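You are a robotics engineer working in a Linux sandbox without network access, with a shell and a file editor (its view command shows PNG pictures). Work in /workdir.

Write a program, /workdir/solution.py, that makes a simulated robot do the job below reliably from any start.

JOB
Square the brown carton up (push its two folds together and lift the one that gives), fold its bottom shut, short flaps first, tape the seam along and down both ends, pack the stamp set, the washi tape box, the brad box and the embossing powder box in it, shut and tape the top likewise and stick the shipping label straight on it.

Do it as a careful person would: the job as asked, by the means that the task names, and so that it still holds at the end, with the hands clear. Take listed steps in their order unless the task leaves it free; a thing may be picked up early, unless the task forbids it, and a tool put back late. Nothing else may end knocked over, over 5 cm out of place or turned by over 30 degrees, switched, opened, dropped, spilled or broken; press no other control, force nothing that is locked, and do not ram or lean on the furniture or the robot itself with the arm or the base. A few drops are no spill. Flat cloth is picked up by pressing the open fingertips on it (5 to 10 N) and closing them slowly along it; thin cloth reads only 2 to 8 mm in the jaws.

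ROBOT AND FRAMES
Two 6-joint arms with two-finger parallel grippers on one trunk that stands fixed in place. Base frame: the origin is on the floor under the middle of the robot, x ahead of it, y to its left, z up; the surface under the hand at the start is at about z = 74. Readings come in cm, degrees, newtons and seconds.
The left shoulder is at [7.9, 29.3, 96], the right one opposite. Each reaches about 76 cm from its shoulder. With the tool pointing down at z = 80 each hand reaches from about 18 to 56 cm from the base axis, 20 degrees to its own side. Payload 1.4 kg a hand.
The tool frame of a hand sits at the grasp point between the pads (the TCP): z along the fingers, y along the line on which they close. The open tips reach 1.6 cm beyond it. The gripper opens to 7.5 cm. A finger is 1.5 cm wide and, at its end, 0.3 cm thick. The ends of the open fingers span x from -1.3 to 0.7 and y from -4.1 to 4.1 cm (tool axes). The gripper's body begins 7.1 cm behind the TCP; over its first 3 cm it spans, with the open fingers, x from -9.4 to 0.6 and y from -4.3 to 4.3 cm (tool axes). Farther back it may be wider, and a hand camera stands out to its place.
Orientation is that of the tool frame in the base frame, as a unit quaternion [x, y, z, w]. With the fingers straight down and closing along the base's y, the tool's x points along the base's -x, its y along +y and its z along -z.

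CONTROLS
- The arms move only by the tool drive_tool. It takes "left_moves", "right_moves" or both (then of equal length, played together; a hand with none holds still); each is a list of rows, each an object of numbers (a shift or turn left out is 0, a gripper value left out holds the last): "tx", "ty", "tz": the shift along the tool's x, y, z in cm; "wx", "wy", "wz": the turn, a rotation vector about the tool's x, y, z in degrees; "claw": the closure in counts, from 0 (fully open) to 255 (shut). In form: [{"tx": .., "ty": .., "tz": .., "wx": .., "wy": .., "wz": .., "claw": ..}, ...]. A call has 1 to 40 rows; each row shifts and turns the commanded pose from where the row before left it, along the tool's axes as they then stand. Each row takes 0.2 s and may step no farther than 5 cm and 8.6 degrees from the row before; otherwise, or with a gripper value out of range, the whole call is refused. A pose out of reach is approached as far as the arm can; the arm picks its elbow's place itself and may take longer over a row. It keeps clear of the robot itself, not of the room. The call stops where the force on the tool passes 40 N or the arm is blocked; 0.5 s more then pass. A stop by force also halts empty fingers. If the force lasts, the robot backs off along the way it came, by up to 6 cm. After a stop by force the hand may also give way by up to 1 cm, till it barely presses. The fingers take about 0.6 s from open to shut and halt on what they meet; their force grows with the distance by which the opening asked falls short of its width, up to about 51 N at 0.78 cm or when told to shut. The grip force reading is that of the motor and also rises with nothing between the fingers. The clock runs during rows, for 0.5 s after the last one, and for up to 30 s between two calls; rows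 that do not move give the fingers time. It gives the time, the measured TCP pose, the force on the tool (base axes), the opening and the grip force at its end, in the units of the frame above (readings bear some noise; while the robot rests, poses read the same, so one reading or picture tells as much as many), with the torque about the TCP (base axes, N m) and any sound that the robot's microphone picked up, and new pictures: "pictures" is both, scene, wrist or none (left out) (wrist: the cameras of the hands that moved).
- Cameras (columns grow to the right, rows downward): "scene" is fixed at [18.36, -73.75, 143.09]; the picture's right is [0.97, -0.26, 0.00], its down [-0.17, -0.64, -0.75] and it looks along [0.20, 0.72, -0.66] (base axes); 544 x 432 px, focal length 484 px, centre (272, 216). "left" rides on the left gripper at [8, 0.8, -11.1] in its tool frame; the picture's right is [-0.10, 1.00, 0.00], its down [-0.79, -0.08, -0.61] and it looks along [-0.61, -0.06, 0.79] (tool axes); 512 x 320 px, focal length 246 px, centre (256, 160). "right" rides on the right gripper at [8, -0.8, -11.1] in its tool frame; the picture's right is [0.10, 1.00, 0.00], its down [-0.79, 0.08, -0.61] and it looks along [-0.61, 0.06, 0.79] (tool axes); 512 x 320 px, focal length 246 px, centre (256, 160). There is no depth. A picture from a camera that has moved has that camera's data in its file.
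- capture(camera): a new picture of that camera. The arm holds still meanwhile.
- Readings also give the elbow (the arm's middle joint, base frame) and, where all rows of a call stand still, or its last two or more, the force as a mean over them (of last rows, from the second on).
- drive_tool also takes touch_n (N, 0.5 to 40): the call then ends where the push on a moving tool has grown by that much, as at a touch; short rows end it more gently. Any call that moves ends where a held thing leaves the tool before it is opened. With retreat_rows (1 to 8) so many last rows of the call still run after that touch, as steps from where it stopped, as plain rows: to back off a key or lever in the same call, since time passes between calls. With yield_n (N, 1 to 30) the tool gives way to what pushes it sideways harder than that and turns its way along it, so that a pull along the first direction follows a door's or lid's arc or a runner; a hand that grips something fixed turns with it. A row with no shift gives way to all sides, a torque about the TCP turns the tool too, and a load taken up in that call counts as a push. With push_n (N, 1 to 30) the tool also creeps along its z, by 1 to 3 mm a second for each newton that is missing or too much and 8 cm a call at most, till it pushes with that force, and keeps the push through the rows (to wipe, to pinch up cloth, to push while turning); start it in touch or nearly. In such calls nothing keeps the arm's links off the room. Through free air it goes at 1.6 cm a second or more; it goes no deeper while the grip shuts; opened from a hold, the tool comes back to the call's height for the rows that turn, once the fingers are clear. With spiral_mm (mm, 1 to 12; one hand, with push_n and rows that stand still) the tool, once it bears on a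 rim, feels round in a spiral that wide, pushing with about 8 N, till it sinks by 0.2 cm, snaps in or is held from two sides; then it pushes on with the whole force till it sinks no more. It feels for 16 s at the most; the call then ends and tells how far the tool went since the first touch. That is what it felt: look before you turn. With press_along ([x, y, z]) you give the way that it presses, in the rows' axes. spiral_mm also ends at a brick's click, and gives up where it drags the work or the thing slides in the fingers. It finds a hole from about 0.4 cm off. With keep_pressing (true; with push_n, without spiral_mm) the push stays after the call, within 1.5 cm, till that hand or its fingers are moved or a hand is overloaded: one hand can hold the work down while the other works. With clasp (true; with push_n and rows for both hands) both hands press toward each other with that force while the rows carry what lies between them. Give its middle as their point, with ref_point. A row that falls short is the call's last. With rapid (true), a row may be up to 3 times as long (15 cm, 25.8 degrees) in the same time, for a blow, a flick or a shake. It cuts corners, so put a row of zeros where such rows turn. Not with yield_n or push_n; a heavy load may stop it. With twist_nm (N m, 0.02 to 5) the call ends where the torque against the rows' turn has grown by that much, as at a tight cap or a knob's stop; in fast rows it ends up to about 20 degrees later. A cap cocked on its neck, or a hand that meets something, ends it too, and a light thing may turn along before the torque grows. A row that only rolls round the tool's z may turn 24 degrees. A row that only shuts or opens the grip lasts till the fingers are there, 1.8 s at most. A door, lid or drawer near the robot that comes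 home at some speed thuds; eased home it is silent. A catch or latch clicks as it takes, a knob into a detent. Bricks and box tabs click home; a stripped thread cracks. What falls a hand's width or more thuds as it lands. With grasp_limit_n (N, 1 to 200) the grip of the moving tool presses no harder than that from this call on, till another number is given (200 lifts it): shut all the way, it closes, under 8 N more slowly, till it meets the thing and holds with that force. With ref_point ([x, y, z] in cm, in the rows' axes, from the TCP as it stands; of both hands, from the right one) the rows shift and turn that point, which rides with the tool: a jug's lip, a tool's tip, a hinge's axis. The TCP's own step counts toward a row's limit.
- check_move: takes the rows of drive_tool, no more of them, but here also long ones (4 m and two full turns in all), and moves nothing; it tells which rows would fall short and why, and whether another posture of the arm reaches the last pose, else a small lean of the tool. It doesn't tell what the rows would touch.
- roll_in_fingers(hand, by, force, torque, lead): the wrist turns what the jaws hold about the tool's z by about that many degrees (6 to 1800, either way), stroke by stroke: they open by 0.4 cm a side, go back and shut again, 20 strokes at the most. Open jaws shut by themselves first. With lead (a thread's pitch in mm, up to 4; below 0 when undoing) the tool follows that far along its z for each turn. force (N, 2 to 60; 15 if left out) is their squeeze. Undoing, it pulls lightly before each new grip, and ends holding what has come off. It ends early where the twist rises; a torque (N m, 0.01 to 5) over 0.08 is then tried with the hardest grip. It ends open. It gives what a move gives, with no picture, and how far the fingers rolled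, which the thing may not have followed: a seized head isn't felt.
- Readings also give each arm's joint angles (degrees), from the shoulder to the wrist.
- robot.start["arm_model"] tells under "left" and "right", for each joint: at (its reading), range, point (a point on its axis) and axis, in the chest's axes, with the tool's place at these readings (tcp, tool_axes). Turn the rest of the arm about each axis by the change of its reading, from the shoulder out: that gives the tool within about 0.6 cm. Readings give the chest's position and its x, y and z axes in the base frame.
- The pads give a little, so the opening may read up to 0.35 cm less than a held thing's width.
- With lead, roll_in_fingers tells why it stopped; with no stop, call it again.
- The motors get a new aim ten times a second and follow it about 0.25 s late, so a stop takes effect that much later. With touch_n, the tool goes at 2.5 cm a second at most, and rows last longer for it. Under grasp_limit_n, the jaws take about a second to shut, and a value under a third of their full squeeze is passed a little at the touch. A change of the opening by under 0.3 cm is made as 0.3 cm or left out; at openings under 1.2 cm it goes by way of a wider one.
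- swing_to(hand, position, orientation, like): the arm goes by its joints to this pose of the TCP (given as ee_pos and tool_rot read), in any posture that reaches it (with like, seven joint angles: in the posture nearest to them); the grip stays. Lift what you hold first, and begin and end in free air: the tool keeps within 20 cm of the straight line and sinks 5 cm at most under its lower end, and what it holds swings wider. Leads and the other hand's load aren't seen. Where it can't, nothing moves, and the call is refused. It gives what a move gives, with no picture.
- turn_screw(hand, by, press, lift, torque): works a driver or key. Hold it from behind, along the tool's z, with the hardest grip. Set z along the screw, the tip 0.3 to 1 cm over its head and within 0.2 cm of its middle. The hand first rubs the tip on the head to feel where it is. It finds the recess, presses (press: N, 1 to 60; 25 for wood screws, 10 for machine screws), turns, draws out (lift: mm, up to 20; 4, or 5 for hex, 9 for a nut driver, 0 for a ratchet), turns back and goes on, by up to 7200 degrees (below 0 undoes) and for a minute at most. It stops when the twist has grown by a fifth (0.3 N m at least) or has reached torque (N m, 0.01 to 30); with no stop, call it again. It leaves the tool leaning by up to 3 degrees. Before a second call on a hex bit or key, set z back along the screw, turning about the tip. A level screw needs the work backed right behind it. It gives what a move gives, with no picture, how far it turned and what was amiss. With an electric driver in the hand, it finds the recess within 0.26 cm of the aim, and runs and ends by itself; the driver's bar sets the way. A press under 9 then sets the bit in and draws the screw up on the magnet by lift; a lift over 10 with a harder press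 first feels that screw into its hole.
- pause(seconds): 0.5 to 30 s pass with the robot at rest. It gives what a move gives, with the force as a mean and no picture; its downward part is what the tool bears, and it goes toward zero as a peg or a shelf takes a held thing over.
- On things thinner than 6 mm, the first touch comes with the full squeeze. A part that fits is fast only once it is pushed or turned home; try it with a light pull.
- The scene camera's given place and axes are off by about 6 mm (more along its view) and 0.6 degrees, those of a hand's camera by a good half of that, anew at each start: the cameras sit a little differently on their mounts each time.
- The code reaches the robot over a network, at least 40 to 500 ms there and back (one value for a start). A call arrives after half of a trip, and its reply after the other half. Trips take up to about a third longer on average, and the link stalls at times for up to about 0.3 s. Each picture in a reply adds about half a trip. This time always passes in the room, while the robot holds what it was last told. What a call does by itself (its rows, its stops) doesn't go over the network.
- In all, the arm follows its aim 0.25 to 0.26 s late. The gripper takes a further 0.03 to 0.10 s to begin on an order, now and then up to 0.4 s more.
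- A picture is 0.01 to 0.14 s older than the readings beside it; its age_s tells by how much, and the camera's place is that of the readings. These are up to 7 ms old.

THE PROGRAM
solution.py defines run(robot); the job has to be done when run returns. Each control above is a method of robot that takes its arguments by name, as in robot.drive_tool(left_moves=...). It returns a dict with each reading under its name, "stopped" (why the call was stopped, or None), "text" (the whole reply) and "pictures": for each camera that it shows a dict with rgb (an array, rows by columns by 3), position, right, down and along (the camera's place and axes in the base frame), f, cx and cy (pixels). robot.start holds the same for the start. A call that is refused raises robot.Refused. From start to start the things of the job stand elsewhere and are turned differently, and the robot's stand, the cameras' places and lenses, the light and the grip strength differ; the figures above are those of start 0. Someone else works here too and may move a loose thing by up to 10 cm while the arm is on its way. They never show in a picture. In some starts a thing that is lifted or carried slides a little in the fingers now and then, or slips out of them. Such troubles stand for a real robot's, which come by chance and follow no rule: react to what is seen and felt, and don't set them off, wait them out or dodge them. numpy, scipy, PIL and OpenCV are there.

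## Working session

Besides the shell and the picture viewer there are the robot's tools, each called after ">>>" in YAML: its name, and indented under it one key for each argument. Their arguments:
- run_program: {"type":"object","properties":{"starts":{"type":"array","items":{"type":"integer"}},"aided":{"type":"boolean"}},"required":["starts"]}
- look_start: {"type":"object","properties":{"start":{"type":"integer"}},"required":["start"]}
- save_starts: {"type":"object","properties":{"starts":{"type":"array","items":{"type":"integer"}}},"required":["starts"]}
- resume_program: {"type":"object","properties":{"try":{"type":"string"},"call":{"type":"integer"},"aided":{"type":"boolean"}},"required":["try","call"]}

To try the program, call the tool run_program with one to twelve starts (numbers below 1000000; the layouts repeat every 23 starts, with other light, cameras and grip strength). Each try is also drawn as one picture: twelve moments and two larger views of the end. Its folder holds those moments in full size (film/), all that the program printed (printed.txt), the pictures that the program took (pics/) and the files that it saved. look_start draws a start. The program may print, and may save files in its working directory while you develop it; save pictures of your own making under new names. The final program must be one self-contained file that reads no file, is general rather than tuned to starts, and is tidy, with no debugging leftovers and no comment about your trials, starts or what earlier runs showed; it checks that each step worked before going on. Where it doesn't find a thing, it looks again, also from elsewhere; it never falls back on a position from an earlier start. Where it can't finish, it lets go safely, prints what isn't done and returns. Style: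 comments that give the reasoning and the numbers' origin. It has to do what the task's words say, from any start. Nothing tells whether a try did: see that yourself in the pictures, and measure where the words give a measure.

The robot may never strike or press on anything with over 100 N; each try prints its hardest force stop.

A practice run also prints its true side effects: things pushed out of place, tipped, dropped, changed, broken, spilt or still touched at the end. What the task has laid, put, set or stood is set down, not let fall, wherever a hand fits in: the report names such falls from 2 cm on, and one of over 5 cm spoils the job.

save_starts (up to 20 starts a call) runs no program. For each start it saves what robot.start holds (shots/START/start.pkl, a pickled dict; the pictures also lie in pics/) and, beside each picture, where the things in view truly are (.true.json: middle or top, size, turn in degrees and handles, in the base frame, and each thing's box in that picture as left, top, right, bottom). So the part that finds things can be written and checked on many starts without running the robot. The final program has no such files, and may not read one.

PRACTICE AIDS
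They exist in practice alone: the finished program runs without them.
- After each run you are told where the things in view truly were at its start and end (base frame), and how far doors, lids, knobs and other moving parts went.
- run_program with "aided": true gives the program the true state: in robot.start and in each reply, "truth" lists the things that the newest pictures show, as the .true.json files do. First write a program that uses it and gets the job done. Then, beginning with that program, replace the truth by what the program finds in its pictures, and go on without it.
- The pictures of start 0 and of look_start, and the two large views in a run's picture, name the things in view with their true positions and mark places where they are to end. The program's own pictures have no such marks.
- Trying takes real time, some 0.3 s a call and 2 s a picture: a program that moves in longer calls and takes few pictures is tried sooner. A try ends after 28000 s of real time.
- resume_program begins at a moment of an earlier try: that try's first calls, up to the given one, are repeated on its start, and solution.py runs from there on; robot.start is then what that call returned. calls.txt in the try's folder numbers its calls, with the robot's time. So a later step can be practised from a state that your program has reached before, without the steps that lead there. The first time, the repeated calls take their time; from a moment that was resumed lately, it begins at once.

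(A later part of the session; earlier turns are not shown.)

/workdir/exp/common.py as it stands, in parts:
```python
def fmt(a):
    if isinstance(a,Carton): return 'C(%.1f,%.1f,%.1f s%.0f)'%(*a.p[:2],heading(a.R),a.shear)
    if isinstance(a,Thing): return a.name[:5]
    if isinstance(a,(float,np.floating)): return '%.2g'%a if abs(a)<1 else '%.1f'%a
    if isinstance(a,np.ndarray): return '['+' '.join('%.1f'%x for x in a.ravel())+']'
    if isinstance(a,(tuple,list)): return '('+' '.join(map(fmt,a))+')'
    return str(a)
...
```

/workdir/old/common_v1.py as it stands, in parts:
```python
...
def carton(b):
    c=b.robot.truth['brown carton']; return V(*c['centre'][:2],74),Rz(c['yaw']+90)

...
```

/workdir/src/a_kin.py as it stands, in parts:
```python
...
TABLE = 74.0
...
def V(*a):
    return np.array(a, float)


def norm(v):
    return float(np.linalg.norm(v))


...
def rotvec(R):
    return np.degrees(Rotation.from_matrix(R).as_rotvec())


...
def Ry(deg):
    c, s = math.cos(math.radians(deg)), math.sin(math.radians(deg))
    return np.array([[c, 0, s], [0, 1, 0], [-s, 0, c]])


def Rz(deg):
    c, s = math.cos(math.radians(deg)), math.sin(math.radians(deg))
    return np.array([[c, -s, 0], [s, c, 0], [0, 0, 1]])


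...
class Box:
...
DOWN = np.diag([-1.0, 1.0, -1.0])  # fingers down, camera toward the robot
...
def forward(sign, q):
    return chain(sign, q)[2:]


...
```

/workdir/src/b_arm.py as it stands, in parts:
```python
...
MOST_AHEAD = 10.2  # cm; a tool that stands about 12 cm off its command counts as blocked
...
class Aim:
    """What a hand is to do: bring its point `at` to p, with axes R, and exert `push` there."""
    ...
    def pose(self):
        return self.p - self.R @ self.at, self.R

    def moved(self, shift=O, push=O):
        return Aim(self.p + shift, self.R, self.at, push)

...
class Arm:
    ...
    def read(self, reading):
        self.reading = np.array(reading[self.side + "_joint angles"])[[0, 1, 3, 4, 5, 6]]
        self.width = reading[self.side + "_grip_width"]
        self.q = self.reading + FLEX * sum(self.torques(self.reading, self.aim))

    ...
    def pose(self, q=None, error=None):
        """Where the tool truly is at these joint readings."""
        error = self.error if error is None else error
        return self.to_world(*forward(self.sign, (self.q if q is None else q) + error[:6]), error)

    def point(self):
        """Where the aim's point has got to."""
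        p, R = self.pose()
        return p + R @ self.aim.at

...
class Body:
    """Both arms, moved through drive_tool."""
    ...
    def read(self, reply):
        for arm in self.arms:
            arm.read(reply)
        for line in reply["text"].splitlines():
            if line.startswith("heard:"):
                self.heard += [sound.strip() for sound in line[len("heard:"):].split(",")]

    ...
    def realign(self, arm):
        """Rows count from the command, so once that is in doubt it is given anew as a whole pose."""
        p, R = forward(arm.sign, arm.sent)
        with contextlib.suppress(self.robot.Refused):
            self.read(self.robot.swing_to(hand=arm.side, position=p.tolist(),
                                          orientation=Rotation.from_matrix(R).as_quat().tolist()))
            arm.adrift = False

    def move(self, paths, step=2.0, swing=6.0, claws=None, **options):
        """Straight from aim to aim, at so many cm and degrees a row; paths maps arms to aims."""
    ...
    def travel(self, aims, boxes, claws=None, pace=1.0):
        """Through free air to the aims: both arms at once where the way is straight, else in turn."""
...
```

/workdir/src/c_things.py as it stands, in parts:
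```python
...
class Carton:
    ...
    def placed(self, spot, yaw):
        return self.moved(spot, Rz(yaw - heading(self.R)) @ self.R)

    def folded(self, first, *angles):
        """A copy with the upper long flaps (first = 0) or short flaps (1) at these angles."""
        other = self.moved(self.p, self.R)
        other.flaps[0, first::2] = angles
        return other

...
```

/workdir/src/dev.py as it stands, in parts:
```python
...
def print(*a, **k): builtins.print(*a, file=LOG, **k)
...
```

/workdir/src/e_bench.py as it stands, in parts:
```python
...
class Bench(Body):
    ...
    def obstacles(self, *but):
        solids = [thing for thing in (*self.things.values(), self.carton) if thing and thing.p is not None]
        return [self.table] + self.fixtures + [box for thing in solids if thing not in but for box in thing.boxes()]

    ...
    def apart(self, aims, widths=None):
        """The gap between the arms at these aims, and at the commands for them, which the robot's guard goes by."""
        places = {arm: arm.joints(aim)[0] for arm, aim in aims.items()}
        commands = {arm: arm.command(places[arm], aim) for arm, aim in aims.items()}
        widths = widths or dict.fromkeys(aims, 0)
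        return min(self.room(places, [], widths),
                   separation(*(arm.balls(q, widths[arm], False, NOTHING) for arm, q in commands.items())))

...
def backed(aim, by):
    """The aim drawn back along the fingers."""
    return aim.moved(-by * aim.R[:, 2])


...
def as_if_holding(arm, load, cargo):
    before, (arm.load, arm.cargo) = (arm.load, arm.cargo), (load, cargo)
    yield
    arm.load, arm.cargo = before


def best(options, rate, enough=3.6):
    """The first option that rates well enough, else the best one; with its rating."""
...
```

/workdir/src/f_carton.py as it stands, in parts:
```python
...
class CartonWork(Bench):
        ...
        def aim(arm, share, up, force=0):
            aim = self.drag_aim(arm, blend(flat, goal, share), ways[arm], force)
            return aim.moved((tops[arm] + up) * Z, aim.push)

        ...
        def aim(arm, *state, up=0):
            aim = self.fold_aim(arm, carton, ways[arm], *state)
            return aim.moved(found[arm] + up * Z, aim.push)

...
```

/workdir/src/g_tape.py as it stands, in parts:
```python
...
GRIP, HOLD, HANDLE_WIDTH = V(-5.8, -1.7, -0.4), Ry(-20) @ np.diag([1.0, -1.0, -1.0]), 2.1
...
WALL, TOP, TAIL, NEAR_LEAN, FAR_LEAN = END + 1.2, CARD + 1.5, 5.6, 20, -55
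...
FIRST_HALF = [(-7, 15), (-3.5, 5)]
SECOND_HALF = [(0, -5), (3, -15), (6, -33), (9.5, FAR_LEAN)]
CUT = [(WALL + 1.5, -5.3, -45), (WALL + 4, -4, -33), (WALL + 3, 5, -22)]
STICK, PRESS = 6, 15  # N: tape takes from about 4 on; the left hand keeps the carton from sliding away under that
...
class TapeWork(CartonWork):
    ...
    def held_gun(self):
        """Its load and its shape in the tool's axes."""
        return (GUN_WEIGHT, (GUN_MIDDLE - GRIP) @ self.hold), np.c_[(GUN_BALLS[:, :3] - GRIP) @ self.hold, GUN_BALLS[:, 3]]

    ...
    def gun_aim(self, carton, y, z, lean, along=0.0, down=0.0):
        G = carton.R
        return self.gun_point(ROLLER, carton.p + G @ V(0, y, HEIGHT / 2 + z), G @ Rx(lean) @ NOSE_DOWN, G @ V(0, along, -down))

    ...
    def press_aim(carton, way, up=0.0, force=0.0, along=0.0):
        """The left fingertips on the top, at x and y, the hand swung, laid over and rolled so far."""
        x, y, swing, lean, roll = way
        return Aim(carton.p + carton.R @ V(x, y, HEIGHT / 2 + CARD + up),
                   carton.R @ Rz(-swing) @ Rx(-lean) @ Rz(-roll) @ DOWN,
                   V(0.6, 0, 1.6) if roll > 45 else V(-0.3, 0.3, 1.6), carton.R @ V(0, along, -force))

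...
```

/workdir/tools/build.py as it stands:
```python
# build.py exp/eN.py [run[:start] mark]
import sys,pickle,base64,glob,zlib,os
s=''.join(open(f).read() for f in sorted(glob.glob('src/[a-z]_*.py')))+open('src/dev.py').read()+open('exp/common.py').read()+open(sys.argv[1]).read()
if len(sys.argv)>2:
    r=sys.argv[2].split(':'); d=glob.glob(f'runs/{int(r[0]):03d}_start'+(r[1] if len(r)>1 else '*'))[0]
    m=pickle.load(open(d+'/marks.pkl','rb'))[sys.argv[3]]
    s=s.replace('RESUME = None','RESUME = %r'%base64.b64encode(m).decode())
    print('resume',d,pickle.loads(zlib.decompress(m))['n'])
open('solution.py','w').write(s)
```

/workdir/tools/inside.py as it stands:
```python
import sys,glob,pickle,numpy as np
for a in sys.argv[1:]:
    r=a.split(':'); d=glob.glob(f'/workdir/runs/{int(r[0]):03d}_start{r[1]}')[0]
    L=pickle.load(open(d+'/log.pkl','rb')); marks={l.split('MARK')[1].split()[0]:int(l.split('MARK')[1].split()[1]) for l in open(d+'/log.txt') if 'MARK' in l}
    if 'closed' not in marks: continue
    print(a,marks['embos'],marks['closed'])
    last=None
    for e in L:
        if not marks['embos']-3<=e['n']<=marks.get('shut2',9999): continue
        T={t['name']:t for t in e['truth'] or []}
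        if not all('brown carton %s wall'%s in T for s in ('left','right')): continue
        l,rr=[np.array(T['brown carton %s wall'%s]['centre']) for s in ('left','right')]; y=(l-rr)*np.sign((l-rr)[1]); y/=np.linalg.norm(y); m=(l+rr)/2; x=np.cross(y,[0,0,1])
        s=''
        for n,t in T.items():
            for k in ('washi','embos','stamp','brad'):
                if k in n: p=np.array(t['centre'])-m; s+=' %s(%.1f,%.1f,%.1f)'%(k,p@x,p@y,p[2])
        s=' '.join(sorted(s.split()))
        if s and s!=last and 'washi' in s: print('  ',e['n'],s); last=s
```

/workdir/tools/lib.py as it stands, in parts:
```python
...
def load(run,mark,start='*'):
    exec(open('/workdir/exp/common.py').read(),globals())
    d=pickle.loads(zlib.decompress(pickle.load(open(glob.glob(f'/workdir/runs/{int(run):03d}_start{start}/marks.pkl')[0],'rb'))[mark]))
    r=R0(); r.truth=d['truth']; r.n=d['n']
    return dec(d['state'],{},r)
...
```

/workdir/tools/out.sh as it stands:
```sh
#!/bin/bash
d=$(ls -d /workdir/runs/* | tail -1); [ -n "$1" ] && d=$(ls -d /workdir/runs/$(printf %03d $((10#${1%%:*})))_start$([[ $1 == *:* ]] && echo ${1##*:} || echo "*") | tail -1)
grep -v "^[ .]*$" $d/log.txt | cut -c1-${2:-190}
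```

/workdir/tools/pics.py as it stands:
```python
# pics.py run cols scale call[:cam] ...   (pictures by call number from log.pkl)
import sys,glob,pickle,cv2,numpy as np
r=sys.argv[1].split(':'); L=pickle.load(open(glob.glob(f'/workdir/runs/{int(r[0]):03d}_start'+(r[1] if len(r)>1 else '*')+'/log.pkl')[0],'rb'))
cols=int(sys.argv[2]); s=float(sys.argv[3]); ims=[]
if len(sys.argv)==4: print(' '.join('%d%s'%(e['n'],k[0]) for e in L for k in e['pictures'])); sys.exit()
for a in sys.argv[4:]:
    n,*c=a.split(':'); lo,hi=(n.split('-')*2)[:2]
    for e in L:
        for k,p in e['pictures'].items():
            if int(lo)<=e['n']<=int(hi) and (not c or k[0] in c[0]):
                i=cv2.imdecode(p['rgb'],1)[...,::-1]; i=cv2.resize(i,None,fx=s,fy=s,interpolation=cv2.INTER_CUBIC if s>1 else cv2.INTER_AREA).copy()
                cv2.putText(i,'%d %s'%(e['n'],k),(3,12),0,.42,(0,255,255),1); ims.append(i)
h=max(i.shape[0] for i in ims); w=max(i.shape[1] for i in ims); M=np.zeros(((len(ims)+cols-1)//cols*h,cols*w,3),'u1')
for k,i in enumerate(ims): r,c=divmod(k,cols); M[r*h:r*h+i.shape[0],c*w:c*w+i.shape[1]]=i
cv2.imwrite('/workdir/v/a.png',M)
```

```bash
cd /workdir && tools/out.sh 121:22 190 | sed -n '/MARK spread/,/MARK shut2/p' | cut -c1-170; python tools/inside.py 121:22
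```

```text
   real 50 s cpu 9 MARK spread 425 t 892.6
#428 relay stamp [40.1 12.0 -0.1] 56 8 (left ((-30 0 0) 3.2) ([38.4 8.5 -30.0] 0)) 3.6 
#431 confirm stamp [-0.2 -0.2 0.7] 0.97 
#438 seize stamp 4.7 [0.2 -0.0 0.0] 
#453 confirm stamp [-0.1 -0.1 0.7] 0.99 
#458 seize stamp 4.7 [-0.0 -0.0 -0.1] 
#462 watch C(42.6,-13.9,-1.1 s90) 0.27 [-3.0 -27.0 0.0 -27.0] true(42.7,-13.7,79.0,-1.1) s91 b:93/97/91/90 t:-24/-24/-0/1
#469 slot stamp [0.0 0.1 0.2] 
#472 inside stamp 36.8 
   real 65 s cpu 6 MARK stamp 472 t 969.6
#475 relay washi [36.0 20.1 -107.7] 115 8 (left ((0 0 0) 4.0) ([35.9 11.0 30.0] 0)) 4.0 
#478 confirm washi [-0.2 -0.2 -0.3] 0.61 
#485 seize washi 4.2 [0.1 -0.0 -0.1] 
#497 confirm washi [-0.4 -0.2 1.0] 0.88 
   >>#504 ['heard: crack']
#504 seize washi 4.1 [0.1 0.0 -0.0] 
#508 watch C(42.7,-13.9,-1.6 s90) 0.34 [-3.0 -27.0 0.0 -27.0] true(42.7,-13.7,79.0,-1.1) s91 b:93/92/90/90 t:-24/-24/-0/1
#514 slot washi [0.2 0.0 0.1] 
#517 inside washi 34.1 
   real 69 s cpu 7 MARK washi 517 t 1045.1
#520 relay brad  [67.2 3.8 -68.3] 0 0 None -inf 
#520 pull brad  [67.2 3.8 -68.3] ([-6.0 0.0 0.0] left (40 0 -90)) 0.29 
#523 confirm brad  [0.0 -0.1 -0.2] 0.59 
#532 relay brad  [61.8 3.9 -69.7] 0 0 None -inf 
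#532 pull brad  [61.8 3.9 -69.7] ([-6.0 0.0 0.0] left (40 -30 -90)) 1.4 
#535 confirm brad  [-0.1 0.2 0.8] 0.92 
#546 relay brad  [56.0 4.3 -67.0] 56 6 (left ((-30 0 0) 2.7) ([40.9 8.5 -30.0] 0)) 3.7 
#549 confirm brad  [-0.0 -0.4 -1.2] 0.8 
#554 seize brad  4.1 [0.1 -0.0 -0.1] 
#569 confirm brad  [0.0 -0.0 -0.0] 1 
#574 seize brad  4.1 [0.0 -0.2 -0.5] 
#578 watch C(42.5,-13.9,-0.6 s90) 0.3 [-3.0 -27.0 0.0 -27.0] true(42.7,-13.7,79.0,-1.1) s91 b:91/92/90/90 t:-24/-24/-0/1
#583 slot brad  [0.2 0.0 0.8] 
#586 inside brad  28.2 
   real 82 s cpu 10 MARK brad 586 t 1159.1
#589 relay embos [55.2 14.1 -74.5] 100 5 (left ((-45 0 28) 1.6) ([35.9 8.5 60.0] 180)) 2.5 
#592 confirm embos [-0.1 0.0 1.1] 0.99 
#600 seize embos 4.2 [-0.3 -0.1 -0.2] 
#614 confirm embos [-0.2 0.1 0.3] 0.96 
#618 seize embos 4.2 [0.1 0.1 -0.2] 
#622 watch C(42.1,-13.7,-0.1 s90) 0.29 [-3.0 -27.0 0.0 -27.0] true(42.2,-13.5,79.0,0.3) s91 b:90/90/90/90 t:-24/-24/-1/1
#629 slot embos [0.0 -0.0 0.0] 
#630 slid [0.3 0.4 0.0] 
#633 inside embos 34.5 
   real 58 s cpu 7 MARK embos 633 t 1237.0
#637 check C(42.2,-13.7,-0.4 s90) 0.38 1.0 
#638 end washi 6.2 570 
#640 down [0.1 0.0 -0.2] 
#641 shoved [0.5 0.9 0.2] 
#643 end washi 4.7 532 
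#647 down [0.1 0.2 -0.2] 
#648 shoved [0.5 0.8 0.2] 
#650 end washi 4.5 526 
#653 down [0.2 0.0 -0.1] 
#654 shoved [0.5 0.7 0.1] 
#659 check C(42.2,-14.0,0.8 s90) 0.37 0.98 
#660 end embos 4.7 562 
   real 36 s cpu 5 MARK closed 660 t 1276.4
#665 watch C(42.1,-13.9,0.1 s90) 0.34 [-3.0 -27.0 0.0 -27.0] true(42.1,-13.9,79.0,0.8) s91 b:90/90/90/90 t:-24/-24/-1/1
#665 flaps [-3.0 -27.0 0.0 -27.0] true(42.1,-13.9,79.0,0.8) s91 b:90/90/90/90 t:-24/-24/-1/1
#665 bring -35.1 C(40.0,-14.0,15.0 s90) 3.7 
#670 check C(41.9,-13.3,0.6 s90) 0.28 1.0 
#675 clamp 20.8 ((38 15) (38 15)) [-0.3 0.1 0.1] [-0.1 0.0 -0.5] 
#676 carried true(40.0,-13.9,79.2,16.3) s91 b:90/90/90/90 t:-21/-18/-1/1
#677 carried true(40.1,-13.9,79.0,16.3) s91 b:90/90/90/90 t:-21/-18/-1/1
#684 watch C(40.0,-13.8,15.6 s90) 0.31 [-3.0 -27.0 0.0 -27.0] true(40.1,-13.9,79.0,16.3) s91 b:90/90/90/90 t:-23/-18/-1/1
#684 flaps [-3.0 -27.0 0.0 -18.0] true(40.1,-13.9,79.0,16.3) s91 b:90/90/90/90 t:-23/-18/-1/1
#684 ways ([-39.9 -9.6 -3.5] [29.9 -9.8 2.6]) -2.8 3.7 
#689 check C(39.8,-13.9,15.8 s90) 0.34 1.0 
#692 pair right -15.0 4.7 C(40.0,-13.8,15.6 s90) [-0.0 0.1 -0.4] 
#693 pair right -1.3 4.8 C(40.0,-13.9,15.6 s90) [-0.1 0.1 -0.8] 
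#694 pair right 11.9 5.1 C(40.0,-13.9,15.6 s90) [0.0 0.0 -0.7] 
#695 pair right 22.6 5.0 C(40.0,-14.0,15.6 s90) [0.1 -0.3 -0.5] 
#696 pair right 31.9 4.9 C(40.0,-14.0,15.6 s90) [0.1 -0.5 -0.4] 
#697 pair right 41.1 4.9 C(40.0,-13.9,15.6 s90) [0.2 -0.4 -0.2] 
#699 pair left -20.7 5.4 C(40.0,-13.9,15.6 s90) [0.0 -0.1 0.3] 
#700 pair left -11.0 5.1 C(40.0,-13.8,15.6 s90) [-0.1 0.3 -0.2] 
#701 pair left -2.3 5.1 C(40.0,-13.8,15.6 s90) [-0.0 0.2 -0.3] 
#702 pair left 6.0 5.2 C(40.0,-13.8,15.6 s90) [-0.1 0.3 -0.0] 
#703 pair left 11.8 4.7 C(40.0,-13.8,15.6 s90) [-0.1 0.5 -0.2] 
#704 pair left 17.8 4.7 C(40.0,-13.8,15.6 s90) [-0.1 0.6 -0.4] 
#705 pair left 21.8 4.6 C(40.0,-13.8,15.6 s90) [-0.1 0.9 -0.5] 
#706 pair left 27.4 4.6 C(40.0,-13.8,15.6 s90) [-0.2 0.9 -0.7] 
#707 pair left 33.9 4.5 C(40.0,-13.8,15.6 s90) [-0.2 1.1 -0.8] 
#708 pair left 43.1 4.3 C(40.0,-13.8,15.6 s90) [-0.2 1.2 -1.1] 
#709 pair left 53.9 4.2 C(40.0,-13.8,15.6 s90) [-0.2 1.5 -1.1] 
#711 pair right 41.8 4.4 C(40.0,-13.8,15.6 s90) [0.4 -0.6 -0.4] 
#712 pair right 49.4 4.4 C(40.0,-13.9,15.6 s90) [0.4 -0.7 -0.2] 
#713 pair right 58.1 4.5 C(40.0,-13.9,15.6 s90) [0.4 -0.6 -0.2] 
#714 pair right 65.6 4.5 C(40.0,-13.8,15.6 s90) [0.4 -0.7 -0.0] 
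#715 pair right 72.2 4.5 C(40.0,-13.8,15.6 s90) [0.4 -0.7 0.2] 
#717 pair left 54.2 4.4 C(40.0,-13.8,15.6 s90) [-0.3 0.7 -0.3] 
#718 pair left 63.6 4.4 C(40.0,-13.7,15.6 s90) [-0.3 0.6 -0.1] 
#719 pair left 72.8 4.3 C(40.0,-13.7,15.6 s90) [-0.3 0.6 -0.1] 
#723 flat true(40.0,-13.3,79.0,15.7) s91 b:90/90/90/90 t:94/96/-1/1
#723 pair left 93.3 4.5 C(40.0,-13.7,15.6 s90) [-0.2 0.6 -0.4] 
#723 pair right 93.2 4.6 C(40.0,-13.7,15.6 s90) [0.3 -0.5 -0.4] 
#723 pair left 93.3 4.5 C(40.0,-13.7,15.6 s90) [-0.2 0.6 -0.4] 
#723 pair right 93.2 4.6 C(40.0,-13.7,15.6 s90) [0.3 -0.5 -0.4] 
#730 watch C(39.8,-13.1,15.7 s90) 0.26 [-3.0 54.0 0.0 54.0] true(40.0,-13.3,79.0,15.7) s91 b:90/90/90/90 t:51/52/-1/1
#730 flaps [-3.0 54.0 3.0 45.0] true(40.0,-13.3,79.0,15.7) s91 b:90/90/90/90 t:51/52/-1/1
#734 check C(39.9,-13.9,16.2 s90) 0.26 1.1 
#739 shorts [-0.2 0.8 -0.3] [0.1 -0.6 -0.1] true(40.0,-13.3,79.0,15.7) s91 b:90/90/90/90 t:153/142/-1/1
#747 watch C(39.6,-13.1,16.1 s90) 0.35 [-3.0 88.0 3.0 88.0] true(39.9,-13.2,79.0,16.2) s91 b:90/90/90/90 t:95/86/-1/1
#747 flaps [-3.0 99.0 3.0 87.0] true(39.9,-13.2,79.0,16.2) s91 b:90/90/90/90 t:95/86/-1/1
#747 ways ([-52.0 0.0 0.0] [19.6 -41.8 80.4]) 0 4.0 
#752 check C(39.7,-13.1,16.1 s90) 0.35 1.0 
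#757 pair right 7.4 5.4 C(39.6,-13.1,16.1 s90) [-0.3 0.1 -0.5] 
#758 pair right 16.5 5.4 C(39.5,-13.1,16.1 s90) [-0.5 0.1 -0.7] 
#759 pair right 22.5 5.4 C(39.5,-13.1,16.1 s90) [-0.9 0.1 -0.6] 
#760 pair right 29.5 5.4 C(39.5,-13.1,16.1 s90) [-0.9 0.1 -0.5] 
#761 pair right 39.6 5.3 C(39.5,-13.1,16.1 s90) [-0.7 0.0 -0.6] 
#763 pair left 2.4 5.4 C(39.5,-13.1,16.1 s90) [-0.2 0.2 -0.5] 
#764 pair left 8.7 5.5 C(39.5,-13.1,16.1 s90) [0.7 0.3 -0.7] 
#765 pair left 10.2 5.4 C(39.5,-13.1,16.1 s90) [1.3 0.3 -0.7] 
#766 pair left 14.2 5.5 C(39.5,-13.1,16.1 s90) [1.0 0.2 -0.6] 
#767 pair left 22.2 5.3 C(39.5,-13.1,16.1 s90) [0.8 0.2 -0.8] 
#768 pair left 33.5 5.2 C(39.5,-13.1,16.1 s90) [0.6 0.2 -0.9] 
#769 pair left 48.8 5.1 C(39.5,-13.1,16.1 s90) [0.5 0.3 -1.0] 
#770 pair left 68.6 5.3 C(39.5,-13.1,16.1 s90) [0.3 0.4 -1.0] 
#772 pair right 40.2 5.2 C(39.5,-13.1,16.1 s90) [-0.7 0.3 -0.4] 
#773 pair right 52.0 5.3 C(39.3,-13.1,16.1 s90) [-0.6 0.2 -0.3] 
#774 pair right 63.8 5.3 C(39.3,-13.2,16.1 s90) [-0.5 0.3 -0.3] 
#775 pair right 76.7 5.0 C(39.5,-13.1,16.1 s90) [-0.5 0.3 -0.3] 
#777 pair left 67.1 5.0 C(39.5,-13.1,16.1 s90) [1.1 -0.0 0.1] 
#778 pair left 73.4 4.9 C(39.5,-13.1,16.1 s90) [0.8 -0.0 0.3] 
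#782 flat true(40.0,-13.1,79.0,15.7) s91 b:90/90/90/90 t:95/92/90/90
#782 pair left 89.5 4.7 C(39.5,-13.1,16.1 s90) [0.4 0.2 -0.0] 
#782 pair right 87.5 4.4 C(39.5,-13.1,16.1 s90) [-0.7 0.3 0.1] 
#782 pair left 89.5 4.7 C(39.5,-13.1,16.1 s90) [0.4 0.2 -0.0] 
#782 pair right 87.5 4.4 C(39.5,-13.1,16.1 s90) [-0.7 0.3 0.1] 
#789 watch C(39.9,-12.9,16.3 s90) 0.33 [54.0 99.0 54.0 87.0] true(40.0,-13.1,79.0,15.7) s91 b:90/90/90/90 t:95/88/53/53
#789 flaps [51.0 99.0 54.0 87.0] true(40.0,-13.1,79.0,15.7) s91 b:90/90/90/90 t:95/88/53/53
   real 205 s cpu 49 MARK shut2 789 t 1520.5
121:22 633 660
   633 brad(-2.0,-6.5,-3.1) embos(3.8,1.4,-2.7) stamp(3.8,-6.1,-2.8) washi(-2.5,2.4,-2.4)
   643 brad(-2.0,-6.5,-3.1) embos(3.8,1.3,-2.7) stamp(3.8,-6.1,-2.8) washi(-2.5,0.9,-2.5)
   650 brad(-2.0,-6.6,-3.1) embos(3.8,1.4,-2.7) stamp(3.8,-6.0,-2.8) washi(-2.4,0.9,-2.5)
   657 brad(-1.9,-6.6,-3.1) embos(3.9,1.3,-2.7) stamp(3.9,-6.1,-2.8) washi(-2.2,0.9,-2.5)
   670 brad(-1.9,-6.6,-3.1) washi(-2.2,0.9,-2.5)
   683 brad(-2.0,-6.6,-3.1) embos(3.8,1.4,-2.7) stamp(3.8,-6.0,-2.8) washi(-2.3,1.0,-2.5)
   689 brad(-2.0,-6.6,-3.1) embos(3.8,1.4,-2.7) washi(-2.3,1.0,-2.5)
   727 brad(-2.0,-6.6,-3.1) embos(3.8,1.4,-2.7) stamp(3.9,-6.1,-2.8) washi(-2.3,1.0,-2.5)
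   744 brad(-1.9,-6.5,-3.1) embos(3.8,1.4,-2.7) stamp(3.8,-6.0,-2.8) washi(-2.3,1.0,-2.5)
   751 embos(3.8,1.4,-2.7) stamp(3.8,-6.0,-2.8) washi(-2.3,1.0,-2.5)
   752 embos(3.8,1.4,-2.7) washi(-2.3,1.0,-2.5)
   786 embos(3.8,1.3,-2.7) stamp(3.9,-6.1,-2.8) washi(-2.2,0.8,-2.5)
```

```bash
cd /workdir && grep -l crack runs/*/log.txt; cat > exp/p3.py <<'E'
def begin(spy):
    b=Body(spy); b.done=0; return b
def main(b):
    global MOST_AHEAD
    arm=b.left; MOST_AHEAD=99
    def lag():
        P,Q=forward(1,arm.sent); p,R=forward(1,arm.reading); return 'lag %.1f rot %.1f'%(norm(P-p),norm(rotvec(Q.T@R)))+' '+fmt(arm.sent-arm.reading)+' f '+fmt(V(*b.robot.last['left_contact_force']))
    b.move({arm:backed(arm.aim,8).moved(5*Z)})
    for xy,lean,roll in (((40,22),15,0),((40,22),30,0),((40,22),45,0),((50,25),45,0),((32,22),45,90),((52,25),55,90)):
        R=Ry(-lean)@Rz(roll)@DOWN
        top=Aim(V(*xy,TABLE+6),R); b.travel({arm:top},[Box((75,0,69),np.eye(3),(120,200,10))]); b.realign(arm)
        b.move({arm:top.moved(-8*Z)},step=.8); top=Aim(arm.point(),R); b.move({arm:top}); last=''
        for F in np.arange(6,30,1.):
            try:
                b.move({arm:top.moved(O,-F*Z)}); last='%.0f '%F+lag()
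            except Stopped as e:
                last+=' STOP '+str(e)[30:70]; break
        print(xy,lean,roll,last)
        b.move({arm:Aim(arm.point(),arm.pose()[1])}); b.move({arm:arm.aim.moved(6*Z)})
E
python tools/build.py exp/p3.py
```

```text
runs/121_start22/log.txt
```

>>> resume_program:
  try: "121_start22"
  call: 846
  aided: true

```text
start 22: the program ran to its end; ended at 1684 s after 37 calls; force stops 1, the hardest at 40 N; side effects: order washi broken; tape gun is still touched; picture: runs/124_start22/film.png
truly, at the start (base frame, cm): stamp set middle [40.0, 11.8, 75.5], turned 0.0 degrees; brown carton inside top [43.3, -5.8, 81.3], turned -90.0 degrees; washi tape box middle [35.9, 20.0, 75.9], turned -108.0 degrees; brad box middle [67.2, 3.9, 75.2], turned 111.0 degrees; embossing powder box middle [55.2, 14.2, 75.7], turned -73.0 degrees; shipping label middle [66.0, 16.2, 81.5], turned -90.0 degrees; brown carton back bottom flap middle [39.1, -19.7, 75.1], turned to 0.0 degrees (shut 90.0, open 0.0); brown carton front bottom flap middle [39.1, -5.8, 74.2], turned to 0.0 degrees (shut 90.0, open 0.0); brown carton left bottom flap middle [39.5, -2.7, 74.8], turned to 0.0 degrees (shut 90.0, open 0.0); brown carton right bottom flap middle [39.5, -22.8, 74.4], turned to -0.0 degrees (shut 90.0, open 0.0); brown carton back wall middle [47.5, -19.7, 75.1], turned to 178.0 degrees (shut 90.0, open 0.0); brown carton left wall middle [47.5, -2.7, 74.8], turned to 2.0 degrees (shut 90.0, open 0.0); brown carton right wall middle [47.5, -22.8, 74.4], turned to 2.0 degrees (shut 90.0, open 0.0); brown carton back top flap middle [55.9, -19.7, 75.1], turned to 0.0 degrees (shut 90.0, open 0.0); brown carton front top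 flap middle [55.9, -5.8, 74.2], turned to 0.0 degrees (shut 90.0, open 0.0); brown carton left top flap middle [55.5, -2.7, 74.8], turned to 0.0 degrees (shut 90.0, open 0.0)
truly, at the end (base frame, cm): red tape gun middle [49.3, -26.5, 98.5], turned 132.0 degrees; brown carton right top flap middle [48.1, -25.1, 83.4], turned to 90.6 degrees (shut 90.0, open 0.0); brown carton front top flap middle [46.4, -17.9, 83.8], turned to 90.4 degrees (shut 90.0, open 0.0); brown carton back top flap middle [40.8, -22.5, 83.8], turned to 90.4 degrees (shut 90.0, open 0.0); brown carton right wall middle [50.4, -27.8, 79.0], turned to 91.3 degrees (shut 90.0, open 0.0); brown carton left top flap middle [39.1, -15.3, 83.1], turned to 95.2 degrees (shut 90.0, open 0.0); brown carton back wall middle [38.1, -24.9, 79.0], turned to 88.7 degrees (shut 90.0, open 0.0); label feeder middle [68.6, 16.3, 77.7], turned -90.0 degrees; carton leaflet middle [81.9, -12.7, 87.3], turned -90.0 degrees
truly, parts that move: brown carton back bottom flap turns from 90 (shut) to 0 (open) degrees: 0 at the start, 0 to 0 on the way, 0 at the end; brown carton front bottom flap turns from 90 (shut) to 0 (open) degrees: 0 at the start, 0 to 0 on the way, 0 at the end; brown carton left bottom flap turns from 90 (shut) to 0 (open) degrees: 0 at the start, 0 to 0 on the way, 0 at the end; brown carton right bottom flap turns from 90 (shut) to 0 (open) degrees: -0 at the start, -0 to -0 on the way, -0 at the end; brown carton back wall turns from 90 (shut) to 0 (open) degrees: 178 at the start, 88.7 to 178 on the way, 88.7 at the end; brown carton left wall turns from 90 (shut) to 0 (open) degrees: 2 at the start, 2 to 91.3 on the way, 91.3 at the end; brown carton right wall turns from 90 (shut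) to 0 (open) degrees: 2 at the start, 2 to 91.3 on the way, 91.3 at the end; brown carton back top flap turns from 90 (shut) to 0 (open) degrees: 0 at the start, 0 to 90.5 on the way, 90.4 at the end
FAILED 0 t 40 N (the readings are from after the stop); the commanded pose is now the measured one
```

```bash
cd /workdir && tools/out.sh "" 220 | grep -v ">>#"
```

```text
(40, 22) 15 0 29 lag 9.5 rot 16.4 [-0.0 7.5 4.3 4.6 -0.3 -0.2] f [-0.9 -0.3 32.3]
le "solution.py", line 2781, in main
    b.move({arm:top.moved(-8*Z)},step=.8); top=Aim(arm.point(),R); b.move({arm:top}); last=''
    ~~~~~~^^^^^^^^^^^^^^^^^^^^^^^^^^^^^^^
  File "solution.py", line 409, in move
    self.send(commands, claws, **options)
    ~~~~~~~~~^^^^^^^^^^^^^^^^^^^^^^^^^^^^
  File "solution.py", line 357, in send
    self.play(poses, claws, **options)
    ~~~~~~~~~^^^^^^^^^^^^^^^^^^^^^^^^^
  File "solution.py", line 385, in play
    raise Stopped(reply["stopped"] or "a pose is out of reach")
<run_path>.Stopped: stopped in row 10 (left hand): the force on the tool passed its limit at 40 N (the readings are from after the stop); the commanded pose is now the measured one
```

```bash
cd /workdir && cat > /tmp/pf2.py <<'E'
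exec(open('/workdir/tools/lib.py').read()); print=builtins.print
for run,st,mark,pl in [(121,26,'shut1',((43.7,-17.6),33.5)),(121,38,'shut1',((43.6,-17.8),34.3)),(121,27,'shut1',((47.8,-22.2),33.6)),(121,27,'shut2',((47.8,-20.1),33.6)),(121,22,'shut2',((43.4,-19.9),41.3)),(121,21,'shut2',((42,-21.2),32.3)),(121,35,'shut2',((42.9,-22.1),31.3))]:
    b=load(run,mark,st); c=b.carton.placed(*pl); b.carton=c; b.gun.p=None; self=b
    shut = c.folded(0, 90, 90)
    boxes, left, right = self.obstacles(self.carton, self.gun), self.left, self.right
    top = [(y, TOP, lean, 1, STICK) for y, lean in FIRST_HALF[-1:] + SECOND_HALF[1::2]]
    keys = [(-WALL - 2.5, -TAIL, NEAR_LEAN), (-WALL, -TAIL, NEAR_LEAN, STICK), *top, (WALL, -2, FAR_LEAN, -STICK),(WALL, -TAIL, FAR_LEAN, -STICK), *CUT[1:]]
    far=[self.gun_aim(shut, *key) for key in keys[2:]]
    with as_if_holding(right, *self.held_gun()):
        def rate(way, guns=far, width=0, force=PRESS):
            aims = [self.press_aim(shut, way, *key) for key in ((0,), (0, force), (6.5 if width else 3,))]
            rating = self.rate(left, aims, boxes, shut.boxes(), width)
            widths = {left: width / 2, right: HANDLE_WIDTH}
            return min(rating, *(2 * self.apart({left: aims[1], right: gun}, widths) - 1 for gun in guns)) if rating > 0 else rating
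        print(st,mark,'right %.1f'%self.rate(right,[self.gun_aim(shut,*k) for k in keys],boxes,(),HANDLE_WIDTH),end=' ')
        for x,y in ((5.6,0),(5.6,2),(5.6,4),(5.6,6),(6.3,2),(6.3,4)):
            w,r=best([(x,y,swing,lean,roll) for lean in (77,68,55) for roll in (90,15) for swing in (20,30,40,50,60,70)],rate,9)
            print(w,'%.1f'%r,end=' ')
        print()
E
python /tmp/pf2.py; sed -n '/def fold_pair/,/def spread_shorts/p' src/f_carton.py
```

```text
26 shut1 right 4.0 (5.6, 0, 20, 77, 15) -0.1 (5.6, 2, 20, 77, 15) -0.1 (5.6, 4, 20, 77, 15) -0.1 (5.6, 6, 40, 77, 90) 1.7 (6.3, 2, 40, 77, 90) -1.6 (6.3, 4, 40, 77, 90) 0.1 
38 shut1 right 4.0 (5.6, 0, 20, 77, 15) -0.1 (5.6, 2, 20, 77, 15) -0.1 (5.6, 4, 50, 77, 15) 0.2 (5.6, 6, 40, 77, 90) 1.4 (6.3, 2, 40, 77, 15) -0.5 (6.3, 4, 50, 77, 15) 0.9 
27 shut1 right 4.0 (5.6, 0, 20, 77, 15) -0.1 (5.6, 2, 20, 77, 15) -0.1 (5.6, 4, 20, 77, 15) -0.1 (5.6, 6, 40, 77, 15) 0.4 (6.3, 2, 40, 77, 90) -1.8 (6.3, 4, 40, 77, 90) -1.1 
27 shut2 right 3.0 (5.6, 0, 20, 77, 15) -0.1 (5.6, 2, 20, 77, 15) -0.1 (5.6, 4, 20, 77, 15) -0.1 (5.6, 6, 50, 77, 90) 0.7 (6.3, 2, 40, 77, 90) -1.8 (6.3, 4, 40, 77, 90) -0.7 
22 shut2 right 1.9 (5.6, 0, 20, 77, 90) 1.5 (5.6, 2, 20, 77, 90) 1.5 (5.6, 4, 20, 77, 90) 1.5 (5.6, 6, 20, 77, 90) 1.5 (6.3, 2, 20, 77, 90) 1.5 (6.3, 4, 20, 77, 90) 1.5 
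21 shut2 right -0.0 (5.6, 0, 20, 77, 15) -0.1 (5.6, 2, 40, 77, 90) 0.2 (5.6, 4, 40, 77, 90) 0.2 (5.6, 6, 30, 77, 90) 0.2 (6.3, 2, 40, 77, 90) 0.2 (6.3, 4, 30, 77, 90) 0.2 
35 shut2 right 2.1 (5.6, 0, 20, 77, 15) -0.1 (5.6, 2, 40, 77, 90) 0.7 (5.6, 4, 40, 77, 90) 1.6 (5.6, 6, 40, 77, 90) 1.6 (6.3, 2, 40, 77, 90) 1.2 (6.3, 4, 40, 77, 90) 1.6 
    def fold_pair(self, plan):
        """Fold two opposite flaps by turns: one push alone slides the carton, and of two equal ones only one gives.

        So one fingertip pushes near its flap's edge, while the other bears against its own near the crease.
        """
        carton, (ways, rating) = self.carton, plan
        short = ways[self.left][0]
        if rating < -0.5:
            raise Trouble("the flaps are out of reach")
        self.note("ways", [rotvec(way[2]) for way in ways.values()], ways[self.left][1], rating)
        # A short crease gives at about 12 N cm, a long one at 25; a tip with force to spare would run off the edge.
        high, low, force, full = (5.1, 3, 2.3, 3.5) if short else (5.9, 3.3, 5, 5)
        across, rests = carton.R[:, int(short)], dict(zip(self.arms, np.minimum(carton.flaps[0, short::2], 40)))

        def aim(arm, *key):
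            return self.flap_aim(arm, carton, ways[arm], *key)

        def rested(arm, lever, gap):
            return aim(arm, rests[arm], lever, 0, gap)

        def loaded(arm, share):
            """Where the flap stands once it bears so much of the load that it was last bent with."""
            return rests[arm] + 4 + share * max(0, rests[arm] * (1 / KEPT - 1))

        def reached(arm):
            """The flap's angle by the fingertip on it, and how far that is from the crease."""
            p = arm.point() - aim(arm, 0, 0, 0, -0.5).p
            if math.hypot(p @ across, p[2]) > FLAP + 0.1:
                raise Trouble("a fingertip slid off its flap")
            self.note("pair", arm.side, math.degrees(math.atan2(-arm.sign * p @ across, p[2])) + 5, math.hypot(p @ across, p[2]), carton, carton.R.T @ (arm.point() - arm.aim.p))
            return math.degrees(math.atan2(-arm.sign * p @ across, p[2])) + 5, math.hypot(p @ across, p[2])

        self.begin(rested, (high, 5), (high, 1.5), [carton.folded(int(short), *pair) for pair in itertools.product((15, 50), repeat=2)])
        for arm, goal in ((self.right, 34), (self.left, 52), (self.right, 66), (self.left, 68)):
            stop, push, angle = self.other(arm), force, loaded(arm, 1)
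            held = loaded(stop, 0.67)
            post = aim(stop, held, low, 1)

            def brace(angle, push):
                return post.moved(O, post.push * np.clip(push * cos(angle) / cos(held), 1.5, 1.4 * full))

            self.move({arm: [rested(arm, high, 0.5), rested(arm, high, 0), aim(arm, angle, high, 0.7 * push)],
                       stop: [rested(stop, low, 0.5), rested(stop, low, 0), brace(angle, 0.7 * push)]}, step=0.8)
            origin, (angle, lever), higher = carton.p - stop.point() @ across * across, reached(arm), 0
            while angle < goal:
                # Led along its stiff length, a finger slides down the flap and loses its lever; so it is sent higher.
                higher = np.clip(higher + 0.7 * (high - angle / 120 - lever), 0, FLAP - 0.7 - high)
                self.move({arm: aim(arm, min(92, angle + 12), high - angle / 120 + higher, push), stop: brace(angle + 6, push)}, step=0.7)
                carton.p = origin + stop.point() @ across * across  # if it slides, the bracing tip goes with it
                before, (angle, lever) = angle, reached(arm)
                push += 0.7 * (angle < before + 5)
                if push > 2 * full:
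                    raise Trouble("the flaps jam")
            rests[arm] = KEPT * angle
            self.move({arm: rested(arm, high - 0.4, 0.5), stop: rested(stop, low, 0.5)}, step=0.8)
        # From here on the pushes point down enough for the table to hold the carton.
        self.move(self.both(rested, (5.1, 0.5)), step=0.8)
        self.move(self.both(aim, (60, 5.1, 0.5 * full), (75, 5.1, full)), step=0.7)
        for push in full * V(1.3, 1.6, 2):
            self.move(self.both(aim, (90, 5.1, push)), step=0.7)
            self.note("flat")
            if min(reached(arm)[0] for arm in self.arms) > 84:
                break
        if min(reached(arm)[0] for arm in self.arms) < 72:
            raise Trouble("the flaps do not lie down")
        self.pause(1 if short else 8)
        self.move(self.both(aim, (90, 4.8, 3), (70, 5, 2), (45, 5, 0, 1), (25, 6.2, 0, 4)), step=1)
        carton.flaps[0, short::2] = 54

    @staticmethod
    def deep_aim(arm, carton, inward, up, out=0.0, down=0.0):
        """A fingertip so far in from a short wall and above the rim, with room to go down inside.

        The left hand, which has far to reach, leans over the wall with the straight edge of its fingers.
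        The right one stands upright across the carton; only high up can it lean, and there it must.
        """
        G, high = carton.R, np.clip((up + 1) / 6, 0, 1.5)
        if arm.sign > 0:
            x, R = -1.2, Rx(-np.clip(45 + 5 * up, 24, 45)) @ Rz(-90)
        else:
            x, R = -2.8, Ry(-22 * high) @ Rx(2 + 10 * high)
        return Aim(carton.p + G @ V(x, arm.sign * (LENGTH / 2 - inward), HEIGHT / 2 + up), G @ R @ DOWN,
                   V(0.2, 0, 1.6), G @ V(0, arm.sign * out, -down))

    def rate_deep(self, carton):
        return min(self.rate(arm, [self.deep_aim(arm, carton, *key) for key in ((3, 9), (4, 4), (4, 0.5), (2.4, -4.5))],
                             self.obstacles(self.carton)) for arm in self.arms)

    def bend_shorts(self, most, dwell):
        """A crease keeps about 0.6 of its greatest bend, so the short flaps are pushed far down inside."""
        carton = self.carton

        def aim(arm, *key):
            return self.deep_aim(arm, carton, *key)

        lever = 5.4
        deepest = (lever * sin(most) - 0.5 * cos(most), lever * cos(most) + 0.5 * sin(most) - 0.4, -4 * cos(most), 4 * sin(most))
        self.begin(aim, (3, 9), (4, 4.5), [carton.folded(1, 60, 60)])
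        self.move(self.both(aim, (4.5, 2.5, 0, 1), (4.5, 0.5, 0, 2), (4, -1.5, 0, 3), deepest), step=1)
        self.note("shorts", *[carton.R.T @ (arm.point() - arm.aim.p) for arm in self.arms])
        self.move(self.both(aim, (4, 0.5), (4, -1.5, 0, 2), deepest), step=1)
        self.pause(dwell)
        self.move(self.both(aim, (3.5, -1), (4, 4), (3, 9)), step=1.5)
        carton.flaps[0, 1::2], carton.shear = 88, 90

    def spread_shorts(self):
```

```bash
cd /workdir && for f in runs/1[012]?_start*/log.txt; do grep -B2 ">>#.*blocked" $f | grep -v "^--" | grep -v "heard: rip'\]$" | cut -c1-110 | sed "s|^|${f:5:11} |" ; done | grep -v "^122\|^123\|121_start22\|121_start31\|121_start27\|121_start21" | tail -40; tools/out.sh 121:31 200 | grep -n "stage\|confirm tape\|seize tape"; python tools/pics.py 121:31 3 0.9 351 376-378
```

```text
100_start15 #894 watch C(43.8,-21.7,33.2 s90) 0.31 [54.0 96.0 54.0 87.0] true(44.3,-21.5,79.0,33.1) s88 b:90/90/90/90 t:95
100_start15 #915 seize tape  2.2 [0.1 0.1 -0.0] 
100_start15    >>#917 ['stopped in row 7 (right hand): the arm was blocked; the commanded pose is now the measured one']
101_start14 #839 bring 0.92 C(42.0,-22.0,35.0 s90) 2.4 
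101_start14 #848 clamp 21.1 ((38 15) (30 30)) [0.1 0.7 -0.1] [-0.2 0.1 -0.5] 
101_start14    >>#849 ['stopped in row 4 (left hand): the arm was blocked (hand on something outside); the commanded pose 
102_start8/ #861 roll (14.5 5 -22) [1.0 14.2 4.8] true(45.6,-23.5,79.0,36.8) s87 b:90/90/90/90 t:90/90/90/90
102_start8/ #863 press [0.4 0.1 0.1] true(45.6,-23.5,79.0,36.8) s87 b:90/90/90/90 t:90/90/90/90
102_start8/    >>#866 ['stopped in row 9 (right hand): the arm was blocked; the commanded pose is now the measured one']
107_start1/ #711 check C(39.0,-24.1,16.1 s90) 0.32 0.99 
107_start1/ #713 clamp 20.9 ((38 15) (30 30)) [-0.1 0.3 -0.1] [-0.1 0.1 -0.3] 
107_start1/    >>#714 ['stopped in row 8 (left hand): the arm was blocked (hand on something outside); the commanded pose 
108_start1/    >>#0 ['stopped in row 8 (left hand): the arm was blocked (hand on something outside); the commanded pose is
109_start1/    >>#709 ['stopped in row 8 (left hand): the arm was blocked (hand on something outside); the commanded pose 
109_start1/ fwd stopped in row 8 (left hand): the arm wa ['0.7/1', '0.5/1'] moved [1.0, 7.4] 3.0 s
109_start1/ back ok ['5.4/11', '4.0/10'] moved [0.3, 7.3] 2.6 s
109_start1/    >>#712 ['stopped in row 8 (left hand): the arm was blocked; the commanded pose is now the measured one']
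109_start1/ fwd stopped in row 8 (left hand): the arm wa ['0.7/1', '0.5/1'] moved [1.2, 7.7] 3.1 s
109_start1/    >>#713 ['stopped in row 5 (left hand): the arm was blocked; the commanded pose is now the measured one']
110_start1/    >>#709 ['stopped in row 8 (left hand): the arm was blocked (hand on something outside); the commanded pose 
110_start1/ plain STOP row 8 (left hand): of 8 lag 5.7/11 0.7/1 moved [-0.6 0.8 0.1] cmd  3.1 s last [-0.2 0.2 0.0 -1.1 -2
110_start1/    >>#713 ['stopped in row 2 (left hand): the arm was blocked; the commanded pose is now the measured one']
111_start11 #1208 pair left 83.8 4.7 C(35.9,-26.6,14.2 s90) [0.5 0.2 0.4] 
111_start11 #1208 pair right 90.9 5.2 C(35.9,-26.6,14.2 s90) [0.1 0.2 -0.1] 
111_start11    >>#1209 ['stopped in row 1 (left hand): the arm was blocked (hand on something outside); the commanded pose
111_start16 #865 check C(43.8,-22.6,13.4 s90) 0.38 1.0 
111_start16 #870 pair right 28.5 5.8 C(43.7,-22.6,14.4 s90) [-0.8 0.3 0.3] 
111_start16    >>#871 ['stopped in row 2 (left hand): the arm was blocked (hand on something outside); the commanded pose 
111_start17 #801 pair left 14.5 5.1 C(40.8,-19.8,22.1 s90) [1.2 -0.2 -0.4] 
111_start17 #802 pair left 15.7 5.1 C(40.8,-19.8,22.1 s90) [1.2 -0.2 -0.4] 
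111_start17    >>#803 ['stopped in row 1 (left hand): the arm was blocked (hand on something outside); the commanded pose 
119_start19    >>#960 ['stopped in row 5 (right hand): the arm was blocked; the commanded pose is now the measured one']
121_start38 #318 roll (14.5 5 -22) [0.9 14.7 5.0] 
121_start38 #319 press [-0.0 0.2 -0.4] 
121_start38    >>#322 ['stopped in row 9 (right hand): the arm was blocked; the commanded pose is now the measured one']
3:#58 stage [52.5 -57.0 10.1] [52.8 -63.6 20.1] 3.0 
4:#60 confirm tape  [0.0 0.0 -0.4] 1.1 
5:#65 seize tape  2.2 [0.1 -0.1 0.0] 
6:   real 16 s cpu 1 MARK staged 71 t 148.4
145:#351 confirm tape  [0.1 -0.2 -0.4] 0.94 
146:#358 seize tape  2.2 [-0.1 0.1 -0.4] 
```

View /workdir/v/a.png

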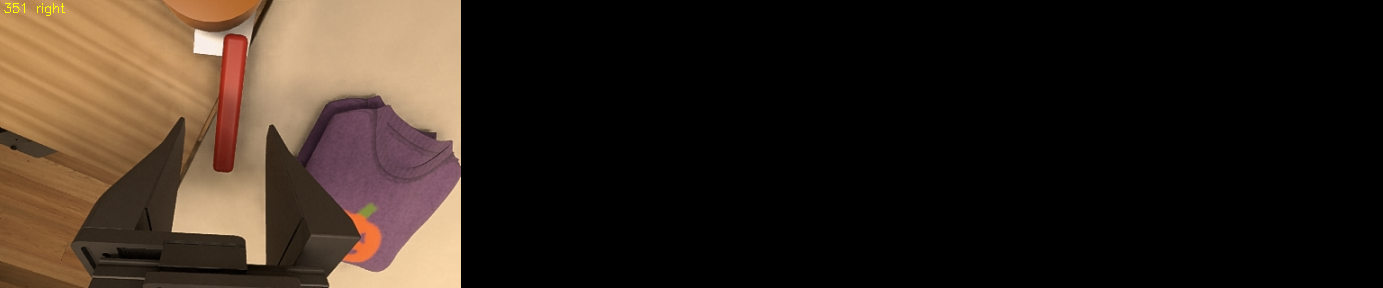

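```bash
cd /workdir; cat runs/110_start1/log.txt | cut -c1-260 | grep -v ">>#" | head; cat runs/109_start1/log.txt | cut -c1-200 | grep -v ">>#" | head -12; grep -n "Q_LOW, \|Q_LOW =\|Q_HIGH =" src/a_kin.py; sed -n '/^def inverse/,/^def /p' src/a_kin.py | head -50
```

```text
plain STOP row 8 (left hand): of 8 lag 5.7/11 0.7/1 moved [-0.6 0.8 0.1] cmd  3.1 s last [-0.2 0.2 0.0 -1.1 -2.1 -2.5]
y", line 2725, in main
    test('plain',path[1:5]); home(path)
    ~~~~^^^^^^^^^^^^^^^^^^^
  File "solution.py", line 2720, in test
    for f in (0,3,5,7): b.move(b.both(aim,(low,0,f)))
                        ~~~~~~^^^^^^^^^^^^^^^^^^^^^^^
  File "solution.py", line 409, in move
    self.send(commands, claws, **options)
    ~~~~~~~~~^^^^^^^^^^^^^^^^^^^^^^^^^^^^
fwd stopped in row 8 (left hand): the arm wa ['0.7/1', '0.5/1'] moved [1.0, 7.4] 3.0 s
back ok ['5.4/11', '4.0/10'] moved [0.3, 7.3] 2.6 s
fwd stopped in row 8 (left hand): the arm wa ['0.7/1', '0.5/1'] moved [1.2, 7.7] 3.1 s
keys[-1][1:]) and ((keys[-1][0]*V(1,1,0)+path[0][0]*Z,*keys[-1][1:]),0,force)),step=0.6)
    ~~~~~~^^^^^^^^^^^^^^^^^^^^^^^^^^^^^^^^^^^^^^^^^^^^^^^^^^^^^^^^^^^^^^^^^^^^^^^^^^^^^^^^^^^^^^^^^^^^^^^^^^^^^^^^^^^^^^^^^^^^^^^^^^^^^^^^^^^^^^^^^^^^
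  File "solution.py", line 409, in move
    self.send(commands, claws, **options)
    ~~~~~~~~~^^^^^^^^^^^^^^^^^^^^^^^^^^^^
  File "solution.py", line 357, in send
    self.play(poses, claws, **options)
    ~~~~~~~~~^^^^^^^^^^^^^^^^^^^^^^^^^
  File "solution.py", line 385, in play
119:Q_LOW, Q_HIGH = V(-148, -88, 2, -88, 2, -118), V(173, 118, 175, 88, 178, 118)
def inverse(sign, p, R):
    """Joint angles (elbow up) for a tool pose, and how many cm the wrist could reach farther."""
    w = p - HAND * R[:, 2] - TIP_OFF * R[:, 0] - shoulder(sign)
    yaw = math.atan2(w[1], w[0])
    M = Rz(-math.degrees(yaw)) @ R @ DOWN
    side = math.asin(max(-1.0, min(1.0, -M[1, 2])))
    pitch = math.atan2(M[0, 2], M[2, 2])
    roll = math.atan2(M[1, 0], M[1, 1])
    r = math.hypot(w[0], w[1]) - 2 + WRIST * math.sin(pitch)
    h = w[2] + WRIST * math.cos(pitch)
    fore, d = math.hypot(FORE, FORE_UP), math.hypot(r, h)
    bend = math.acos(max(-1.0, min(1.0, (d * d - UPPER**2 - fore**2) / (2 * UPPER * fore))))
    q2 = math.atan2(r, h) - math.atan2(fore * math.sin(bend), UPPER + fore * math.cos(bend))
    q3 = bend + math.atan2(FORE_UP, FORE)
    q4 = (pitch - q2 - q3) % (2 * math.pi) - math.pi
    return np.degrees([-sign * yaw, q2, q3, q4, sign * side + math.pi / 2, sign * roll]), UPPER + fore - d
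```

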